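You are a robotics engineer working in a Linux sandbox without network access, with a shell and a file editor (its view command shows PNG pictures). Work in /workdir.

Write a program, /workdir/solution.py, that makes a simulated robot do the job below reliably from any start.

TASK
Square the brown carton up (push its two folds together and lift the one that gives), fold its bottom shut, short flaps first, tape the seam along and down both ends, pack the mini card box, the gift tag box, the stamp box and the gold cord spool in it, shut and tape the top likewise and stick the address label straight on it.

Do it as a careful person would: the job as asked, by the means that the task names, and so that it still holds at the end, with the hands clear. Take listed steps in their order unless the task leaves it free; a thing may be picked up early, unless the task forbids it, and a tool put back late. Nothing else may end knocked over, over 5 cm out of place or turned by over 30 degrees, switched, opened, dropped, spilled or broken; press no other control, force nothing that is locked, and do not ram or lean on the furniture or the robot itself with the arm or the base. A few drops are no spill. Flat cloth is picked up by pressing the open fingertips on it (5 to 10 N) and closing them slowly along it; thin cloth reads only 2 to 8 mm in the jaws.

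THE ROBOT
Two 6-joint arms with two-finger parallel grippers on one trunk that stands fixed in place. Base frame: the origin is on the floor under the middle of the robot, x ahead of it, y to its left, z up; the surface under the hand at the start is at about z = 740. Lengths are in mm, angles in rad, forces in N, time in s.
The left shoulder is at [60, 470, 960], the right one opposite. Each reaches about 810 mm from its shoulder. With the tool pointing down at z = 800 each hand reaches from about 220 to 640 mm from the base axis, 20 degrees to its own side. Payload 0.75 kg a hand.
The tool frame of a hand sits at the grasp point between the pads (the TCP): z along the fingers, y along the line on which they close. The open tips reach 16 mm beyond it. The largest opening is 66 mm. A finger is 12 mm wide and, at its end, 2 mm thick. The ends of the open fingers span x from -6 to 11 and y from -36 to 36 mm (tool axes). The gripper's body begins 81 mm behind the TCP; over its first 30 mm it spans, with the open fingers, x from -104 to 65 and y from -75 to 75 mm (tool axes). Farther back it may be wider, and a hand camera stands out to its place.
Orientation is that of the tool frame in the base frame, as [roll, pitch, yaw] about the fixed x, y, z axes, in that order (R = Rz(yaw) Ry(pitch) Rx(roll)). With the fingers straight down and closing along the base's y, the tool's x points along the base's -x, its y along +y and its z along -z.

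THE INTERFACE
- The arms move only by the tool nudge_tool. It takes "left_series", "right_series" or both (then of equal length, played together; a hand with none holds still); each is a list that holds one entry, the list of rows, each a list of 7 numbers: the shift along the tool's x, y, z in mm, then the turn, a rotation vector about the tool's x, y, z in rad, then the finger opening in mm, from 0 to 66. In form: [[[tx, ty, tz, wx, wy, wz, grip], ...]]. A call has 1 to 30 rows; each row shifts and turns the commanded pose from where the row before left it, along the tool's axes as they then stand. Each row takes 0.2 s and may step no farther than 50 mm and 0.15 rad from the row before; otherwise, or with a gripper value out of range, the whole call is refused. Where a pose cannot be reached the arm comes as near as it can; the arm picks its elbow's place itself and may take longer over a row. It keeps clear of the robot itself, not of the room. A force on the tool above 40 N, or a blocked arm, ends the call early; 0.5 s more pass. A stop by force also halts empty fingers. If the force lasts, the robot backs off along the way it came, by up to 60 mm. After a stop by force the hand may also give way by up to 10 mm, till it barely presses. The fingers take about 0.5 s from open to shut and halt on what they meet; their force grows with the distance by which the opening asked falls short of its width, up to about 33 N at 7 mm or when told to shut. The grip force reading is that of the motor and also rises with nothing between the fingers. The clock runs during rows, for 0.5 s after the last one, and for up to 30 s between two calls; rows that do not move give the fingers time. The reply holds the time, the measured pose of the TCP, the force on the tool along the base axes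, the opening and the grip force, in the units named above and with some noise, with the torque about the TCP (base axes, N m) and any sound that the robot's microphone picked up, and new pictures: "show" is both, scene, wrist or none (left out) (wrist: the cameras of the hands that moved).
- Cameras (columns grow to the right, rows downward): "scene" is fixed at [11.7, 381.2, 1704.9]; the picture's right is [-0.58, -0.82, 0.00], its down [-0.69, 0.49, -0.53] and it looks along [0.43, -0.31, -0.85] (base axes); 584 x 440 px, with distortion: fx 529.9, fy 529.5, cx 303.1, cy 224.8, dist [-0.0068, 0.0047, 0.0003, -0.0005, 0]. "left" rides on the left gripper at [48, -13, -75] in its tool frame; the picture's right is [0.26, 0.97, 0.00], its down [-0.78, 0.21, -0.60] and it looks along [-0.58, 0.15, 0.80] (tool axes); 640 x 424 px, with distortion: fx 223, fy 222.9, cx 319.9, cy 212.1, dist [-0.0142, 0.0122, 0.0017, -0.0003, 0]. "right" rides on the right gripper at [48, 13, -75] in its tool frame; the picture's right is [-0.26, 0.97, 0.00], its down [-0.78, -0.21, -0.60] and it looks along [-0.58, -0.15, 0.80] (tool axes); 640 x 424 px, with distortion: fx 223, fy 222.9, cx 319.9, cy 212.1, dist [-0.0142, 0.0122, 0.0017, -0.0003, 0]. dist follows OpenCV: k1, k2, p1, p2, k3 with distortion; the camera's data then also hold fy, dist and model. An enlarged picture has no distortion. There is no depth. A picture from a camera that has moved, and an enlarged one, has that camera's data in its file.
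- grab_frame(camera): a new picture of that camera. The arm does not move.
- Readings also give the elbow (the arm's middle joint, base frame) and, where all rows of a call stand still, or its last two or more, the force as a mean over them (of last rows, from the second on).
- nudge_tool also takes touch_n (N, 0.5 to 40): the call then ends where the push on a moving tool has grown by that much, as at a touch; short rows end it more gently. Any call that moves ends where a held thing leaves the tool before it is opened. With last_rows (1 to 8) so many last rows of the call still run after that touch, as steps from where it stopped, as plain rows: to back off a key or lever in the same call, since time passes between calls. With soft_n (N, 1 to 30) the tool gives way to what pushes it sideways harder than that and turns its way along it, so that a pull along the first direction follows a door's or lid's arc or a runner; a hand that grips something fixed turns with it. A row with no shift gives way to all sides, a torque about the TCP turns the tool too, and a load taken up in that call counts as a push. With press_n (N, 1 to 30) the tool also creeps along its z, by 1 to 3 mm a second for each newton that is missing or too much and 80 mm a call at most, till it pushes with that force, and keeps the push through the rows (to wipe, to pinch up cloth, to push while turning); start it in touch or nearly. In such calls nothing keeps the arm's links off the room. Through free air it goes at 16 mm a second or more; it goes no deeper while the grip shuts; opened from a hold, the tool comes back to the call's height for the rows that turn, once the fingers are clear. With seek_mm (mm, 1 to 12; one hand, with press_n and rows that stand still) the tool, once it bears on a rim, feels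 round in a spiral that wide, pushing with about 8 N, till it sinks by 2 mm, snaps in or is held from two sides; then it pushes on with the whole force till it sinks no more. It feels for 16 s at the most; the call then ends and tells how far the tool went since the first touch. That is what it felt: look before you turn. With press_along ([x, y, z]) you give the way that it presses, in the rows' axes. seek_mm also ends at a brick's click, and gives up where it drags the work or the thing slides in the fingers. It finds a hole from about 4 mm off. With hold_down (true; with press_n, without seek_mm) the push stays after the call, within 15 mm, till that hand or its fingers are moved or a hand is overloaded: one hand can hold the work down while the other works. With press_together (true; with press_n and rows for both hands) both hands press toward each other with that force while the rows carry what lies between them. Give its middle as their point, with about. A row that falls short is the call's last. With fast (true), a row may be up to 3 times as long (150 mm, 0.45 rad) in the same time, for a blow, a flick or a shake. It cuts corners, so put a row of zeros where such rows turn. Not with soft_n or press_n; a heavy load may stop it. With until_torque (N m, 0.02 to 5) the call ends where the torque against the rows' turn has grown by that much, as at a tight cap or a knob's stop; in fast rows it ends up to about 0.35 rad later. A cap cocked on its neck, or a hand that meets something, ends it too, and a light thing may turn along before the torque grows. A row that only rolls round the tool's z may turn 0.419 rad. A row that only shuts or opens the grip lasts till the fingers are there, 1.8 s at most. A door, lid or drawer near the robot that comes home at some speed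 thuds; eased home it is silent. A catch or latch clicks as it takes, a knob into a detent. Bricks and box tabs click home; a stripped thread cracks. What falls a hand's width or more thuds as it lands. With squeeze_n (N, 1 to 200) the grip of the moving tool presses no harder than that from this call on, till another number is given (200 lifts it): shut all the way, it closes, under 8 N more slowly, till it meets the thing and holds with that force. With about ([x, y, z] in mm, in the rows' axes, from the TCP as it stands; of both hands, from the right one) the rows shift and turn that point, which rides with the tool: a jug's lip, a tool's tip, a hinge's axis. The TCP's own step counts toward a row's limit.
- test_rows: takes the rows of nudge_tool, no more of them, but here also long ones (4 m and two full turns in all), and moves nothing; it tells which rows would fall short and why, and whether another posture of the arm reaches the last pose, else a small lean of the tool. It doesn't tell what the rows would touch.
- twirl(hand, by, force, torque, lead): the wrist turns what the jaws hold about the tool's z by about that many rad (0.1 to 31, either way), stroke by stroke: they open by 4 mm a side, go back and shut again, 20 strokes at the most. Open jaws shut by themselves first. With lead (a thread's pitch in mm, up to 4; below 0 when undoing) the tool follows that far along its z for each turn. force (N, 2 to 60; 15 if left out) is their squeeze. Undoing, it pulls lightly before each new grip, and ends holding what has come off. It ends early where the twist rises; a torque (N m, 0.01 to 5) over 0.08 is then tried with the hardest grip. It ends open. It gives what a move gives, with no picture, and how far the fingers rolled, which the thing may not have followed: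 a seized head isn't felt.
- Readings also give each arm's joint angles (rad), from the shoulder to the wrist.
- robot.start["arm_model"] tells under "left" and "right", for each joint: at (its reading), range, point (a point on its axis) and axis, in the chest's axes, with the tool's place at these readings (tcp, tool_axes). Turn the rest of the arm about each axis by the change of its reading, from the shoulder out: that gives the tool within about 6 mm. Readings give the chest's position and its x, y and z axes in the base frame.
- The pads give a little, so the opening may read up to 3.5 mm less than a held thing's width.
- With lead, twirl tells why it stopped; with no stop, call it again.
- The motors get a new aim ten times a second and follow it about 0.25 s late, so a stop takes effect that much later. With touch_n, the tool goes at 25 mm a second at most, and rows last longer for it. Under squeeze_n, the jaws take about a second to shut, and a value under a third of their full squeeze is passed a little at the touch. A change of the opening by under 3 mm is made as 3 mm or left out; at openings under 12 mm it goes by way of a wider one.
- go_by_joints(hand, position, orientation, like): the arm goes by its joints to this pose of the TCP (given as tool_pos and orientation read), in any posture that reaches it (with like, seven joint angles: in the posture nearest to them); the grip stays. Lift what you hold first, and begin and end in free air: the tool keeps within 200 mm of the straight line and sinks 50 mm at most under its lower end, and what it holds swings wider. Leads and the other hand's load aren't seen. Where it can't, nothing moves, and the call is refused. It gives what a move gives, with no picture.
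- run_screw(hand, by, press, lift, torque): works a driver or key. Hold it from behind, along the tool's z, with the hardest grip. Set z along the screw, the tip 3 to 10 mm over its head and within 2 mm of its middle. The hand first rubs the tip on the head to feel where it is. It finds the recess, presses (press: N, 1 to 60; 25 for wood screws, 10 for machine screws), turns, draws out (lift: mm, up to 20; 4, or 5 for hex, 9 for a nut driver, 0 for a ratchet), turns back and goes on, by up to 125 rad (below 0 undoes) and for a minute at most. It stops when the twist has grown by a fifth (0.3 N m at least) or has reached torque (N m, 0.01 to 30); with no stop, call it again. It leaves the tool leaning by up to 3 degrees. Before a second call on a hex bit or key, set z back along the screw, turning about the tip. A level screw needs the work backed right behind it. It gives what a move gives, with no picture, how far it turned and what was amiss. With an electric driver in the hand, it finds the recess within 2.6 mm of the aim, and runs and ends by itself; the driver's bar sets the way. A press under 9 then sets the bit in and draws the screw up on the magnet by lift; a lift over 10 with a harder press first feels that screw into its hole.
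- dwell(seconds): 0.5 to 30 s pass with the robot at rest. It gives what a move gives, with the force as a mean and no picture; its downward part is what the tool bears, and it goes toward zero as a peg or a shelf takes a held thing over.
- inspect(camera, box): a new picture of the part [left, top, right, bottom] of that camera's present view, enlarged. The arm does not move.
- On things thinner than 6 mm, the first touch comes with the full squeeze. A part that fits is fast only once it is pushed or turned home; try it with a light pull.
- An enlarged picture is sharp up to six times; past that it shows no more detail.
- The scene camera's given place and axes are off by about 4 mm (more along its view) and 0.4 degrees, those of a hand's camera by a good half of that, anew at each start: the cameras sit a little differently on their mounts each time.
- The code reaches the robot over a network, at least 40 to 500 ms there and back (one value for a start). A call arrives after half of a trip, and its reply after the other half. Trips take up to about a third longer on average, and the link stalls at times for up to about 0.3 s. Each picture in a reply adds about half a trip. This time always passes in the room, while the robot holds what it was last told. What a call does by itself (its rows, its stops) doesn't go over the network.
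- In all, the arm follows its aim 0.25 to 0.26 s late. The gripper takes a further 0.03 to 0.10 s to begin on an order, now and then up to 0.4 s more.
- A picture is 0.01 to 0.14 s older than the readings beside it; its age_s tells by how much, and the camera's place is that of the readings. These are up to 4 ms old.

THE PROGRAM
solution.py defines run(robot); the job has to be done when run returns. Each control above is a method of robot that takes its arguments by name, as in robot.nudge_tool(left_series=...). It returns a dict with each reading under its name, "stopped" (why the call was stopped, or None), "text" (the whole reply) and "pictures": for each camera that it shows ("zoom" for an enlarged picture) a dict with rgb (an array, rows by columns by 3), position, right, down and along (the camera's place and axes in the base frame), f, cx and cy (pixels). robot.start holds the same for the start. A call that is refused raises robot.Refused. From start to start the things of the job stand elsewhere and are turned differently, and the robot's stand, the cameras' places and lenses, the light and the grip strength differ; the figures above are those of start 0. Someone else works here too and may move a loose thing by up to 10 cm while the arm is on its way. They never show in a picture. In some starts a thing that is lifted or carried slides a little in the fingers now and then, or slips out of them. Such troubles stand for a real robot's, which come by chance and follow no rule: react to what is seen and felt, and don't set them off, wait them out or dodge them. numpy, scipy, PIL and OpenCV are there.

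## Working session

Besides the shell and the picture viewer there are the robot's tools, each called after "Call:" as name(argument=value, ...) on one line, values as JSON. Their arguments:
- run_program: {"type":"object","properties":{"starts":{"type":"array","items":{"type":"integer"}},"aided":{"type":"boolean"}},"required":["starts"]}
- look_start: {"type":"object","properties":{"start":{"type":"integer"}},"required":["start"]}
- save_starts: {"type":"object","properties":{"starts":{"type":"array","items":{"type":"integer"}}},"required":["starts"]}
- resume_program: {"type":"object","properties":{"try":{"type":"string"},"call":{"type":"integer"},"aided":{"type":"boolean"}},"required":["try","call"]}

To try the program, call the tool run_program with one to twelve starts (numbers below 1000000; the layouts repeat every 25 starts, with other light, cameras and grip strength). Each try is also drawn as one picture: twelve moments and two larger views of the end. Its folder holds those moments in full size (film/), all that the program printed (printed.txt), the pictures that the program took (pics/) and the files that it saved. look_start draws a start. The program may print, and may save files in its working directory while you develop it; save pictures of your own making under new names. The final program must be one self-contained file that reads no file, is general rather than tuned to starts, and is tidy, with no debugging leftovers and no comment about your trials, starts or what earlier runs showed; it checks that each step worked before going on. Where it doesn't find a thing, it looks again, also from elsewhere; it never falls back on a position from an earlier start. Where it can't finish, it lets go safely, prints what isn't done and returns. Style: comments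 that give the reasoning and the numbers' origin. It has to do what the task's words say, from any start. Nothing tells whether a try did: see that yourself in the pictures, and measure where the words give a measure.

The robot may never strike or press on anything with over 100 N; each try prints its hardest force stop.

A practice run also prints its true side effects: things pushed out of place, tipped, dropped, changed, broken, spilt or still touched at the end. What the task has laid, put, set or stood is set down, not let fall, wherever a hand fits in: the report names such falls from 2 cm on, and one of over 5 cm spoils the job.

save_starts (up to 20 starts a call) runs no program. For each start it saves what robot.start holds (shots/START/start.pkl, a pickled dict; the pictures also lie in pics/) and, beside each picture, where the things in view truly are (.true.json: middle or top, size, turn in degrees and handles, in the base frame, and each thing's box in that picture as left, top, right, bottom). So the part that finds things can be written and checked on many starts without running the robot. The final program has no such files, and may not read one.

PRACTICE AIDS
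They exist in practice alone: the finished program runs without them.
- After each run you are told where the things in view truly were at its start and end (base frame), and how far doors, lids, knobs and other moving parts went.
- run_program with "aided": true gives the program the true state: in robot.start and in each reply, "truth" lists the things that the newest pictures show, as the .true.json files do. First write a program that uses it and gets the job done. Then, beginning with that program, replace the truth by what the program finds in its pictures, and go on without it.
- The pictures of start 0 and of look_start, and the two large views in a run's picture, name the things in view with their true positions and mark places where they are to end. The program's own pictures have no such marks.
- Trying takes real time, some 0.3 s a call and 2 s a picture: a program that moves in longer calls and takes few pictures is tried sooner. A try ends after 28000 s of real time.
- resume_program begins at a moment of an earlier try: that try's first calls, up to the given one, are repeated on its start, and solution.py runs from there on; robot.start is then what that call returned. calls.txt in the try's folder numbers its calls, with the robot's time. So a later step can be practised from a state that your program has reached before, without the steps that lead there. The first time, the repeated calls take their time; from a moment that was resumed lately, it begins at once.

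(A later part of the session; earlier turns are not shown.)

```bash
cd /workdir; wc -l src/*.py; ls runs | tail -20
```

```text
   107 src/a_geom.py
    89 src/b_kin.py
   260 src/c_rig.py
   165 src/d_cal.py
   189 src/e_plan.py
   126 src/f_things.py
   841 src/h_job.py
    34 src/x_cal.py
    73 src/x_dev.py
    19 src/x_exp.py
    12 src/x_main.py
    32 src/x_sag.py
   104 src/x_truth.py
  2051 total
053_start10
054_start10
055_start10
056_start10
057_start0
057_start14
058_start14
059_start14
060_start0
060_start4
061_start0
062_start0
062_start4
063_start0
063_start4
064_start4
065_start31
065_start33
065_start46
065_start47
```

```bash
cd /workdir; cat src/h_job.py
```

```text
# ---------------------------------------------------------------------------
# The job.
# ---------------------------------------------------------------------------
HOLD_DOWN = 20.0                # N on the carton, so that the push on one flap (5 to 6 N, 195 mm up) neither slides nor tips it
SPRING_BACK = 0.585             # a flap that is let go keeps this share of the angle at which it was held
PUSH_REACH = 62.0               # mm from a flap's fold to the fingertips that push it
# Opening the carton: skew, distance of the fingertip from the fold that stays down, and elevation of the fingers
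# (degrees, mm, degrees). The walls spring back by a third, so they are pushed on to 138 degrees.
SWEEP = np.array([[0, 148, 55], [10, 147, 53], [20, 146, 50], [35, 143, 44], [50, 140, 38], [65, 138, 33], [80, 138, 30],
                  [92, 136, 30], [104, 134, 30], [116, 132, 30], [127, 130, 30], [138, 128, 30]], float)


def flap_torque(wall, degrees):
    """N mm that a flap's fold takes when it is slowly bent by this much from its rest."""
    return (42.0, 58.0)[wall % 2] * np.sign(degrees) * min(abs(degrees), 100) ** 0.5


def pinning(C, R, y=-128.5, z=BOARD + 1.5):
    """The shut fingertips on the near edge of the flat carton, whose floor frame is C."""
    return tip_pose(at(C, [22, y, z]), R)


def lifting(C, choice, pressed=False):
    """Tool poses that take the lower finger of the open hand under the right fold, and on through the sweep."""
    place, steep, bearing, side = choice
    poses = []
    for skew, r, elevation in SWEEP:
        elevation = (elevation + steep * max(0, 1 - skew / 50)) * DEG
        z = C[:3, :3] @ (np.cos(elevation) * level(np.pi - bearing * DEG) - np.sin(elevation) * Z)
        r = r if pressed else max(r, 166 - skew / 8)
        point = [LONG / 2, place, -1 if pressed else 3] + ry(-skew * DEG) @ [r, 0, -BOARD * np.sin(skew * DEG)]
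        poses.append(tip_pose(at(C, point), axes(z, y=side * Z)) @ pose([0, side * OPEN / 2, 0]))
    return poses


class Job:
    def __init__(self, robot):
        self.rig = Rig(robot)
        self.carton = None
        self.things = {"table": [box(np.eye(4), [-300, -1500, TABLE - 200], [1500, 1500, TABLE])],
                       "stand": [box(np.eye(4), [-300, -640, 0], [180, 640, 840])]}

    # -- Getting about ------------------------------------------------------

    def scene(self, carton=None, without=(), more=(), other=None, stubs=()):
        """What an arm has to keep clear of; other is (hand, pose or None) for the other arm."""
        carton = carton or self.carton
        boxes = [b for name, some in self.things.items() if name not in without for b in some] + list(more)
        if carton is not None and "carton" not in without:
            boxes += carton.boxes(stubs)
        if other is not None:
            arm = self.rig.arms[other[0]]
            other = arm_balls(arm, arm.aim_q if other[1] is None else arm.solve(other[1]))
        return Obstacles(boxes, other)

    def pick(self, hand, options, path, scenes, what, width=0.0):
        cost, choice = choose(self.rig.arms[hand], options, path, scenes, width)
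        if choice is None:
            raise Trouble("the %s hand has no room to %s" % (hand, what))
        NOTE("pick", what, hand, cost, choice)
        if cost > 3: WHY(self.rig.arms[hand], path(choice), scenes, width)
        return choice

    def travel(self, rest=0, **poses):
        """Bring the hands to these poses by free ways: both at once, unless they would meet."""
        rig = self.rig
        goals = {h: rig.arms[h].solve(T) for h, T in poses.items()}
        if len(goals) == 2:
            joints = rig.rows_of(rest, **{h: route(rig.arms[h], q, self.scene()) for h, q in goals.items()})
            (a, radii_a, _), (b, radii_b, _) = (arm_balls(rig.arms[h], joints[h]) for h in HANDS)
            apart = np.array([(cdist(p, q) - radii_a[:, None] - radii_b).min() for p, q in zip(a, b)])
            if apart.min() > min(40, apart[0] - 1, apart[-1] - 1):
                return self.ran(rig.play(joints))
        for h, q in goals.items():
            way = route(rig.arms[h], q, self.scene(other=(HANDS[h == "left"], None)))
            self.ran(rig.play(rig.rows_of(rest, **{h: way})))

    def ran(self, through):
        if not through:
            raise Trouble("an arm met something that it should not have")

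    def move(self, **how):
        self.ran(self.rig.move(**how))

    def approach(self, back=55.0, speed=100.0, **poses):
        """Travel to just behind these poses, make sure that the carton is still there, then go in along the fingers."""
        self.travel(rest=1, **{h: T @ pose(-back * Z) for h, T in poses.items()})
        self.confirm()
        self.move(speed=speed, rest=1, **poses)

    def spot(self, wanted, cartons):
        """The place near the wanted one where cartons(place), the states on the way there, keep clear of the other things."""
        others = self.scene(without=("table", "stand", "carton"))
        places = [np.array(wanted) + (x, y) for x in (-20, 0, 20) for y in range(-60, 81, 10)]
        return min(places, key=lambda place: np.linalg.norm((place - wanted) / [25, 40]) + max(
            0.0, 22 - min(others.distance(c.outline()).min() for c in cartons(place))) / 3)

    # -- Looking ------------------------------------------------------------

    def vantage(self, hand, target, bearing, elevation=46, distance=410):
        """Tool pose whose camera sees the target from about this bearing and elevation (degrees), beside the fingers."""
        arm = self.rig.arms[hand]

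        def viewing(choice):
            b, e, roll = np.array(choice) * DEG
            return [gaze(arm, target + distance * (np.cos(e) * level(b) + np.sin(e) * Z), target, -25 * DEG, roll)]

        options = [((b / 25) ** 2 + (e / 12) ** 2 + (roll / 50) ** 2, (bearing + b, elevation + e, roll))
                   for b in range(-40, 41, 10) for e in (-10, 0, 10) for roll in range(-60, 61, 20)]
        return viewing(self.pick(hand, options, viewing, self.scene(), "look", OPEN))[0]

    def shots(self, cameras, points):
        return [self.rig.look(name, points) for name in cameras]

    def see_carton(self):
        """Both hands go up and out to their sides and look at the carton from there."""
        middle = self.carton.middle()
        self.travel(rest=2, **{h: self.vantage(h, middle, 112 * arm.chain.side) for h, arm in self.rig.arms.items()})
        self.carton = SEE_CARTON(self, "carton", self.shots(HANDS + ("scene",), self.carton.outline()), self.carton)

    def confirm(self):
        seen = SEE_CARTON(self, "confirm", self.shots(HANDS, self.carton.outline()), self.carton)
        if np.linalg.norm(seen.outline() - self.carton.outline(), axis=1).max() > 12:
            raise Trouble("the carton has moved")

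    def survey(self):
        rig = self.rig
        self.travel(rest=2, **{h: self.vantage(h, np.array([450, 170 * arm.chain.side, TABLE]), 135 * arm.chain.side, 65, 480)
                               for h, arm in rig.arms.items()})
        SEE_ALL(self, self.shots(HANDS + ("scene",), None))

    # -- Squaring -----------------------------------------------------------

    def plan_square(self, C):
        """Cost, rotation of the left hand and choice for the right one, for opening the carton at this place."""
        rig = self.rig
        scenes = [self.scene(lying_carton(C, max(2, skew) * DEG)) for skew in SWEEP[:, 0]]
        cost, R = choose(rig.left, stances(C[:3, :3] @ [0, 1, -1], 30, closing=Z, step=5), lambda R: [pinning(C, R, -141, 0)] + [pinning(C, R)] * (len(scenes) - 1), scenes, 0.0)
        if R is None:
            return np.inf, None, None
        # Lifted farther from the held edge than this, the carton would tip over that edge.
        options = [((place + 105) / 25 + (steep / 20) ** 2 + (bearing / 40) ** 2, (place, steep, bearing, side))
                   for place in (-105, -92, -80) for steep in (0, 7, 14, 20) for bearing in range(-30, 51, 10) for side in (1, -1)]
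        holder = arm_balls(rig.left, rig.left.solve(pinning(C, R)), 0.0)
        more, choice = choose(rig.right, options, lambda c: lifting(C, c), [scene.beside(holder) for scene in scenes], OPEN)
        return cost + more, R, choice

    def make_room(self):
        """Slide the flat carton to where the left hand can come at its near edge and the right one under its fold."""
        rig, C = self.rig, self.carton.floor()
        outline, hand = at(inv(C), self.carton.outline()), hand_balls(OPEN, -1)
        fingers = at(lifting(np.eye(4), (-105, 7, 0, 1))[0], hand[:, :3])
        tray, gun = (Obstacles(self.things[name]) for name in ("tray", "gun"))
        opened = Obstacles(lying_carton(np.eye(4), SWEEP[-1, 0] * DEG).boxes())
        goods = box_corners([b for name in GOODS for b in self.things[name]])

        def rate(F):
            # Opened beyond square, the left wall leans out over the goods; beside the gun a finger has to fit in.
            room = np.array([[thing.distance(at(blend(C, F, s), outline)).min() for thing in (tray, gun)] for s in (0, 0.3, 0.6, 1)])
            spare = np.r_[room[-1], opened.distance(at(inv(F), goods)).min(), (gun.distance(at(F, fingers)) - hand[:, 3]).min()]
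            x, y, bearing = F[0, 3], F[1, 3], heading(F[:3, 0]) / DEG
            off = np.r_[(x - 485) / 35, (bearing + 86) / 25, max(0, y + x / 2 - bearing - 490) / 25, np.maximum([20, 25, 15, 20] - spare, 0) / 9]
            return off @ off + np.maximum(np.minimum(room[0], 12) - room, 0).sum() + (F is not C) * (0.7 + gap(F, C) @ np.array([0.003, 0.5]))

        places = [C] + [pose([x, C[1, 3] + y, TABLE], rz(a * DEG)) for x in range(440, 516, 15) for y in range(-64, 65, 8) for a in range(-102, -73, 4)]
        best, goal = np.inf, C
        for rough, F in sorted(((rate(F), F) for F in places), key=lambda pair: pair[0])[:40]:
            cost = rough + self.plan_square(F)[0] if rough + 0.8 < best else np.inf
            if cost < best:
                best, goal = cost, F
        NOTE("room", np.round(C[:2, 3]), heading(C[:3, 0]) / DEG, rate(C), "->", np.round(goal[:2, 3]), heading(goal[:3, 0]) / DEG, rate(goal), best)
        if goal is C:
            return
        frames = [blend(C, goal, s) for s in np.linspace(0, 1, 4)]
        cartons = [lying_carton(F, self.carton.skew) for F in frames]
        scenes = [self.scene(c) for c in cartons]

        def touching(hand, R, up=0.0):
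            return [tip_pose(at(F, [-50 if hand == "left" else 170, -65, 3 * BOARD + up]), R) for F in frames]

        # The pads grip only if the fingers lean about the line on which they close.
        options = [(cost, axes(z, y=side * np.cross(z, Z) + 1e-3 * Y)) for cost, z in leans(-Z, 30) for side in (1, -1)]
        _, choices = choose_both(rig.arms, {h: (options, lambda R, h=h: touching(h, R, 3)) for h in HANDS}, scenes, 0.0)
        if choices is None:
            raise Trouble("the hands have no room to slide the carton")
        NOTE("slide", _, *choices.items())
        rig.left.grip = rig.right.grip = 0
        self.approach(**{h: touching(h, R, 10)[0] for h, R in choices.items()})
        paths = {h: [rig.arms[h].pressing(T, -8 * Z + 2.5 * k * unit(poses[-1][:3, 3] - poses[0][:3, 3] + 1e-3)) for T, k in zip(poses, (0, 1, 1, 1))]
                 for h, R in choices.items() for poses in [touching(h, R)]}
        self.move(speed=40, rest=1, **{h: p[0] for h, p in paths.items()})
        self.move(speed=60, rest=1, **{h: p[1:] for h, p in paths.items()})
        self.carton = cartons[-1]
        self.move(speed=80, **{h: touching(h, R, 50)[-1] for h, R in choices.items()})
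        self.see_carton()

    def square_up(self):
        """Push the right fold toward the left one and up. The left hand holds the lower layer, which else lifts along."""
        rig, C = self.rig, self.carton.floor()
        way = C[:3, :3]
        cost, R, choice = self.plan_square(C)
        if choice is None:
            raise Trouble("the hands have no room to open the carton")
        NOTE("square", cost, R, choice)
        arc = lifting(C, choice, pressed=True)
        outside = shifted(arc[0], way @ [22, 0, 8])
        rig.left.grip, rig.right.grip = 0, OPEN
        self.travel(rest=1, left=pinning(C, R, -150, 55), right=shifted(outside, 70 * Z))
        self.confirm()
        self.move(left=pinning(C, R, -142, 12), right=outside, speed=80)
        # The lowest flap juts out 4 mm from under the others. The tip feels for the table, then slides in over that ledge.
        self.move(left=pinning(C, R, -142, -6), speed=25, rest=2)
        floor = at(rig.left.now, TIP * Z)[2] - TABLE
        self.move(left=[pinning(C, R, -142, floor + 4.5), pinning(C, R, -136, floor + 4.5)], speed=20, rest=2)
        error = at(rig.left.now, TIP * Z)[2] - TABLE - floor - 4.5
        NOTE("floor", floor, error)
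        self.move(left=pinning(C, R, -123, floor + 4.5 - error), speed=20, rest=1)
        self.move(left=pinning(C, R, -122, floor - 11), speed=20, rest=1)
        NOTE("down", at(inv(C), at(rig.left.now, TIP * Z)) - floor * Z)
        self.move(right=[shifted(outside, -9 * Z), arc[0]], speed=25, rest=1)
        self.move(right=arc[1:3], speed=40, rest=1)
        TELL(self, "20", lying_carton(C, 20 * DEG))
        self.move(right=arc[3:], speed=80, rest=20)
        TELL(self, "138", lying_carton(C, 138 * DEG))
        self.move(right=arc[-2:4:-1], speed=100)
        self.carton = lying_carton(C, 90 * DEG)
        here = rig.left.now
        rig.left.grip = 14      # the flap's edge may have wedged itself between the shut pads
        self.move(left=shifted(here, way @ [0, -2, 6]), right=arc[5] @ pose(-30 * Z), speed=60, rest=2)
        self.move(left=[shifted(here, way @ d) for d in ([0, -22, 12], [0, -40, 60])], speed=60)
        self.see_carton()

    # -- Turning the carton -------------------------------------------------

    def facing(self, pair, *cartons):
        """Which of the two walls of a pair each hand works on: the one that looks toward its shoulder."""
        toward = sum(c.wall(pair)[:3, 0] @ Y for c in cartons or [self.carton])
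        return {"left": pair + 2 * (toward < 0), "right": pair + 2 * (toward >= 0)}

    def roll(self):
        """Lay the carton that stands with its shut end up on its far side, so that the open end looks toward the robot.

        Only the pads have friction, so each open hand straddles an edge and presses one pad's end on a wall, near the
        corner that is to rise. That makes a free pivot: the lifted carton tips by its own weight, till it hangs beyond
        the angle at which its lowest edge passes under the pivot. That edge is set down, and the carton rolled over it.
        """
        rig, carton = self.rig, self.carton
        up, rising = -Z, -np.sign(carton.T[0, 1]) * Y
        corners = at(inv(carton.T), box_corners(carton.boxes()))
        edge = corners[np.argmin(corners @ (up + rising))]
< truncated lines 252-559 >
..., -380, 1080], axes([0.2, 0.5, -0.8], y=-Y if arm.flipped else Y))
        self.travel(right=T)
        arm.flipped = flipped
        q = arm.solve(T @ pose(R=rz(np.pi)))
        self.ran(any(self.rig.jump("right", q) and np.abs(arm.q - q).max() < 0.15 for _ in range(3)))

    def see_gun(self):
        self.travel(rest=2, right=self.vantage("right", at(self.G, GUN_MIDDLE), -150, 62, 340))
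        SEE_GUN(self, "gun", self.shots(("right", "scene"), box_corners(gun_boxes(self.G))))

    def take_gun(self):
        rig, arm = self.rig, self.rig.right
        arm.grip = 44
        if not arm.flipped:
            self.bend_wrist(True)
        self.travel(rest=2, right=self.plan_gun(self.G)[1][0] @ pose(-90 * Z))
        SEE_GUN(self, "gun near", self.shots(["right"], box_corners(gun_boxes(self.G))))
        self.grip, poses = self.plan_gun(self.G)
        self.gun_way = [T @ inv(self.grip) for T in poses]
        self.travel(right=poses[0] @ pose(-90 * Z))
        del self.things["gun"]
        rig.move(right=poses[0] @ pose(-35 * Z), rest=1)
        rig.settle("right")
        rig.move(right=poses[0], speed=60, rest=1)
        rig.settle("right")
        rig.fingers(right=0, squeeze=200)
        middle = at(inv(self.grip), GUN_MIDDLE)
        arm.load = (0.25, middle)
        rig.move(right=poses[1:-1], speed=80, spin=0.4, rest=1)
        arm.load = (0.45, middle)
        arm.carried = np.c_[at(inv(self.grip), gun_balls()[:, :3]), gun_balls()[:, 3:]]
        rig.move(right=poses[-1], speed=80, spin=0.4, rest=1)

    def seam_frame(self):
        """Frame on the middle of the shut end, with x along the seam and away from the robot."""
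        T = self.carton.T
        return pose(T[:3, 3] + (WALL_HALF[1] + BOARD) * Z, axes(Z, x=T[:3, 0] * np.sign(T[0, 0])))

    def gun_aim(self, S, along, up, elevation, push_along=0.0, push_up=0.0):
        """The aim that has the roller's middle at this place of the seam frame, pushing with this force."""
        G = gun_pose(at(S, [along, 0, up]), elevation, -S[:3, 0])
        force = S[:3, :3] @ [push_along, 0, push_up]
        # Beyond 0.4 N m the handle prises the jaws apart, and the gun turns in them by 25 degrees for each N m.
        held = at(G, GUN_HELD)
        torque = G[:3, 2] @ (np.cross(G[:3, 3] - held, -force) + np.cross(at(G, GUN_MIDDLE) - held, -4.4 * Z)) / 1000
        T = G @ turn_about(GUN_HELD, -np.sign(torque) * max(0.0, abs(torque) - 0.4) * 25 * DEG * Z) @ self.grip
        return self.rig.right.pressing(T, force, at(inv(T), G[:3, 3]))

    def tape(self):
        rig, left = self.rig, self.rig.left
        S = self.seam_frame()

        def go(*stops, speed=40):
            rig.move(right=[self.gun_aim(S, *stop) for stop in stops], speed=speed, rest=1)
            if TRACE: TELL(self, str(stops[-1])); gfix(self, False, False)

        self.travel(right=self.gun_aim(S, 160, 40, 102))
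        for _ in range(2):
            rig.move(right=self.gun_aim(S, 145, 25, 102), rest=1)
            rig.settle("right")
            SEE_HELD(self, "held gun", self.shots(HANDS + ("scene",), box_corners(gun_boxes(rig.right.now @ inv(self.grip))[:5])))
        rig.move(right=self.gun_aim(S, 145, -45, 108), rest=1)
        rig.settle("right")
        go((125, -45, 108, -4), (125, -45, 108, -5.5))
        go((125, -8, 108, -5.5))
        go((125, 0, 105, -2.5), (124, 10, 102, -1.5), (118, 19, 102, -0.5), (102, 19, 100))
        go((100, 12, 100, 0, -7), (20, 12, 95, 0, -7))
        rig.move(left=[left.now @ pose(-15 * Z), shifted(left.now @ pose(-30 * Z), S[:3, :3] @ [-10, 70, 30])], speed=80, rest=1)
        left.grip = 0
        R = self.pick("left", stances(S[:3, :3] @ [0, -1, -1], 20), lambda R: [tip_pose(at(S, [30, 55, 2]), R)],
                      self.scene(without=["carton"], other=("right", None)), "hold the carton")
        hold = tip_pose(at(S, [30, 55, 2]), R)
        rig.move(left=[hold @ pose(-50 * Z), shifted(hold, 10 * Z), left.pressing(hold, -14 * Z)], speed=100, rest=1)
        go((-40, 12, 80, 0, -7), (-108, 12, 50, 0, -7), speed=60)
        go((-122, 12, 45, 0, -5), (-145, 10, 35), (-145, -10, 30), (-138, -38, 30))
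        go((-125, -38, 30, 2.5), (-125, -38, 30, 5))
        go((-125, -52, 30, 5))
        NOTE("heard", rig.heard)
        rig.heard = ""
        for elevation in (44, 48, 52, 56, 60, 64):
            go((-125 - (elevation - 44) / 5, -52, elevation, 5))
            if "snap" in rig.heard:
                break
        go((-170, -50, 50), (-170, 60, 60), speed=80)
        rig.move(left=[hold, hold @ pose(-60 * Z)], speed=60)
        NOTE("heard", rig.heard)

    def put_gun(self):
        rig, arm = self.rig, self.rig.right
        poses = [G @ self.grip for G in self.gun_way]
        self.travel(right=poses[-1])
        rig.move(right=poses[-2], speed=80, spin=0.4)
        arm.load, arm.carried = (0.25, arm.load[1]), None
        rig.move(right=poses[-3::-1], speed=80, spin=0.4, rest=1)
        arm.load = None
        rig.fingers(right=44)
        rig.move(right=poses[0] @ pose(-90 * Z), speed=100)
        self.things["gun"] = gun_boxes(self.G)

    # -- Goods --------------------------------------------------------------

    def see_goods(self):
        points = box_corners([b for name in self.goods for b in self.things[name]])
        self.travel(rest=2, left=self.vantage("left", points.mean(0), 160, 62, 340))
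        SEE_GOODS(self, "goods", self.shots(("left", "scene"), points))

    def pack(self, name):
        """Set one of the goods down in its corner of the carton."""
        rig, arm, carton = self.rig, self.rig.left, self.carton
        size, (along, aside, height) = np.array(GOODS[name][0], float), GOODS[name][1]
        G = self.goods[name]
        near = np.sign(carton.T[:3, 0] @ (arm.chain.shoulder - carton.T[:3, 3]))
        slot = carton.T @ pose([near * along, aside, BOARD - WALL_HALF[0] + height], rz(np.pi * (near * along < 0)))
        outward = np.sign(near * along * aside)

        def carrying(choice):
            spin, offset, lean, tilt = choice
            grip = tip_pose([offset, 0, size[2] - 15], axes(ry(-lean * DEG) @ -Z, x=X))
            take = G @ pose(R=rz(spin * DEG)) @ grip
            # The hand's rail is nearly as wide as the carton, so the hand leans till the rail is in the middle.
            put = slot @ turn_about([0, -outward * size[1] / 2, 0], outward * tilt * DEG * X) @ grip
            return [take, take @ pose(-60 * Z)] + [shifted(put, up * Z) for up in (190 - height, 120, 80, 40, 0)]

        spins = range(0, 360, 30) if size[0] == size[1] else (0, 180)
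        options = [(abs(offset) / 25 + lean / 60 + abs(tilt - 14) / 10, (spin, offset, lean, tilt)) for spin in spins
                   for offset in ((0,) if size[0] == size[1] else (-14, 0, 14)) for lean in (0, 8, 16, 24) for tilt in (10, 14, 18, 22)]
        width = min(OPEN, size[1] + 14)
        scene = self.scene(without=[name, "tray"])
        cost, choice = choose(arm, options, carrying, scene, width, steady=False)
        NOTE("pack", name, cost, choice); WHY(arm, carrying(choice), scene, width)
        take, over, above, *_, put = carrying(choice)
        arm.grip = OPEN
        self.travel(rest=2, left=over)
        SEE_GOODS(self, "good near " + name, self.shots(["left"], box_corners(self.things[name])))
        rig.move(left=take @ pose(-25 * Z), rest=1)
        rig.settle("left")
        rig.move(left=take, speed=60, rest=1)
        rig.fingers(left=0, squeeze=10, rows=6)
        del self.things[name], self.goods[name]
        rig.move(left=shifted(take, 70 * Z), speed=100)
        held = inv(take) @ G
        arm.grip, arm.carried = 0, np.c_[at(held, good_balls(size)[:, :3]), good_balls(size)[:, 3:]]
        self.travel(left=above)
        rig.settle("left")
        SEE_PACKED(self, "above " + name, self.shots(HANDS, None))
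        rig.move(left=shifted(put, 25 * Z), speed=110, rest=1)
        rig.settle("left", tries=1)
        rig.move(left=put, speed=50, rest=1)
        rig.fingers(left=width)
        arm.carried = None
        rig.move(left=[shifted(put, 30 * Z), above], speed=120, rest=2)
        SEE_PACKED(self, "packed " + name, self.shots(HANDS, self.carton.outline()))
        GOOD(self, name, "left")

    # -- Label --------------------------------------------------------------

    def see_label(self):
        points = at(self.label, [[x, y, 0] for x in (-20, 140) for y in (-65, 65)])
        self.travel(rest=2, right=self.vantage("right", points.mean(0), 180, 55, 280))
        SEE_LABEL(self, "label", self.shots(("right", "scene"), points))

    def stick_label(self):
        """Pinch the label by the end that sticks out of the feeder, and lay it on the right long flap, free end first."""
        rig, left, right, S = self.rig, self.rig.left, self.rig.right, self.seam_frame()
        pinch = np.array([13.0, 0, 0])
        free = LABEL[0] - pinch[0]

        def holding(frame, pitch, slant, side):
            return frame @ turn_about(pinch, pitch * DEG * Y) @ tip_pose(pinch, axes(level(slant * DEG), y=side * Z))

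        def place(slant):
            """Frame of the label on the carton; it points the way that has the hand come from the right."""
            return S @ pose([0, -LABEL[1] / 2 - 2, 0], rz(np.pi * (slant < 0))) @ pose(-LABEL[0] / 2 * X)

        def hanging(pitch):
            return (pitch + 16 * np.cos(pitch * DEG)) * DEG

        def laying(choice):
            """The hand goes round the label's free end, which stays put. It ends 16 mm up, with the label curving down to
            the flap in an arc, and 4 mm of slack."""
            _, pitch, slant, side = choice
            p = pitch * DEG
            flat = free - 16 * (p - np.sin(p)) / (1 - np.cos(p)) - 4
            arc = np.linspace([free, hanging(pitch)], [np.hypot(flat, 16), np.arctan2(16, flat)], 4)
            return [holding(place(slant) @ pose([free - r * np.cos(a), 0, r * np.sin(a) + up]), pitch, slant, side)
                    for (r, a), up in zip([arc[0], *arc], (30, 0, 0, 0, 0))]

        def taking(choice):
            pitch, _, slant, side = choice
            return [holding(self.label @ pose(d), pitch, slant, side) for d in ([-25, -25 * np.tan(slant * DEG / 2), 0], [0, 0, 0], [12, 0, 50], [15, 0, 140])]

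        options = [((pitch / 35) ** 2 + lay / 30 + abs(abs(slant) - 45) / 40, (pitch, lay, slant, side)) for pitch in (15, 22, 30, 38, 46, 54)
                   for lay in (30, 38, 46) for slant in (-60, -45, -30, -15, 15, 30, 45, 60) for side in (1, -1)]
        cost, choice = choose(right, options, lambda c: taking(c) + laying(c), self.scene(), 8.0, steady=False)
        if choice is None:
            raise Trouble("the right hand has no room to take the label")
        NOTE("label", cost, choice); WHY(right, taking(choice) + laying(choice), self.scene(), 8.0)
        before, take, *lifted = taking(choice)
        right.grip = 18
        self.approach(back=20, right=before)
        rig.settle("right")
        SEE_LABEL(self, "label near", self.shots(["right"], at(self.label, [[x, y, 0] for x in (-20, 120) for y in (-50, 50)])))
        self.move(right=take, speed=30, rest=1)
        rig.fingers(right=0, squeeze=15, rows=6)
        self.move(right=lifted, speed=50, rest=1)
        sheet = inv(lifted[-1]) @ shifted(self.label, self.label[:3, :3] @ [15, 0, 140]) @ turn_about(pinch, hanging(choice[0]) * Y)
        right.carried = np.array([[*at(sheet, [x, y, 0]), 12, 8] for x in (60, 105) for y in (-30, 30)])
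        over, *down = laying(choice)
        self.travel(right=shifted(over, 20 * Z))
        right.carried = None
        self.move(right=over, speed=50, rest=2)
        rig.settle("right")
        SEE_PACKED(self, "label over", self.shots(HANDS, np.vstack([self.carton.outline(), over[:3, 3]])))
        self.move(right=down, speed=25, rest=1)
        LAB(self, "down")
        L = place(choice[2])

        def dabbing(R, spots):
            return [tip_pose(at(L, [*spot, 0]), R) for spot in spots]

        def dab(arm, poses):
            """Wiping would drag the carton along, so the fingertips press spot after spot."""
            self.move(speed=70, **{arm.name: [P for T in poses for P in (
                shifted(T, 7 * Z), arm.pressing(T, -6 * Z), arm.pressing(T, -8 * Z), shifted(T, 7 * Z))]})

        spots = [(104, 0), (104, 24), (104, -24), (80, 0)]
        R = self.pick("left", stances(-Z, 40), lambda R: dabbing(R, spots), self.scene(without=["carton"], other=("right", None)), "press the label")
        *first, hold = dabbing(R, spots)
        left.grip = 0
        self.travel(left=shifted(first[0], 40 * Z))
        dab(left, first)
        self.move(left=[shifted(hold, 7 * Z), left.pressing(hold, -7 * Z)], speed=70, rest=1)
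        rig.fingers(right=8)
        self.move(right=[shifted(down[-1], L[:3, :3] @ d) for d in ([-25, 0, 2], [-45, 0, 15])], speed=30, rest=1)
        LAB(self, "pulled")
        self.move(right=right.aim @ pose(-40 * Z), left=shifted(hold, 60 * Z))
        self.see_carton()
        spots = [(x, 0) for x in np.linspace(106, 7, 8)]
        options = [(cost, R) for cost, R in stances(-Z, 40, closing=L[:3, 1]) if abs(R[2, 1]) < 0.02]
        (_, R), arm = min(((choose(arm, options, lambda R: dabbing(R, spots[::7]), self.scene(without=["carton"]), 56.0), arm)
                           for arm in (left, right)), key=lambda plan: plan[0][0])
        if R is None:
            raise Trouble("the hands have no room to press the label on")
        arm.grip = 18
        self.travel(**{arm.name: shifted(dabbing(R, spots)[0], 30 * Z)})
        dab(arm, dabbing(R, spots))
        rig.fingers(**{arm.name: 56})
        dab(arm, dabbing(R, spots[::-1]))
        self.move(**{arm.name: shifted(arm.aim, 40 * Z)})
        LAB(self, "done")
        self.see_carton()

    # -- The whole job ------------------------------------------------------

    def seal(self, packed):
        self.swing((420, -10), -35)
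        self.crease_long(packed)
        checkpoint(self, "long%d" % packed)
        self.see_gun()
        self.hold_shut()
        self.take_gun()
        self.tape()
        self.put_gun()
        self.bend_wrist(False)
        self.see_carton()

    def turn_over(self):
        self.carton = self.carton.upended()
        self.roll()
        self.stand_up()

    def fill(self):
        self.swing((395, 50), -90)
        self.flare()
        for name in GOODS:
            self.see_goods()
            self.pack(name)

    def steps(self):
        return [("survey", self.survey), ("room", self.make_room), ("square", self.square_up), ("up", self.stand_up),
                ("swung", lambda: self.swing((400, 0), -90)), ("short", lambda: self.crease_short(False)), ("bottom", lambda: self.seal(False)),
                ("over", self.turn_over), ("filled", self.fill), ("creased", lambda: self.crease_short(True)), ("top", lambda: self.seal(True)),
                ("label", lambda: (self.see_label(), self.stick_label()))]
```

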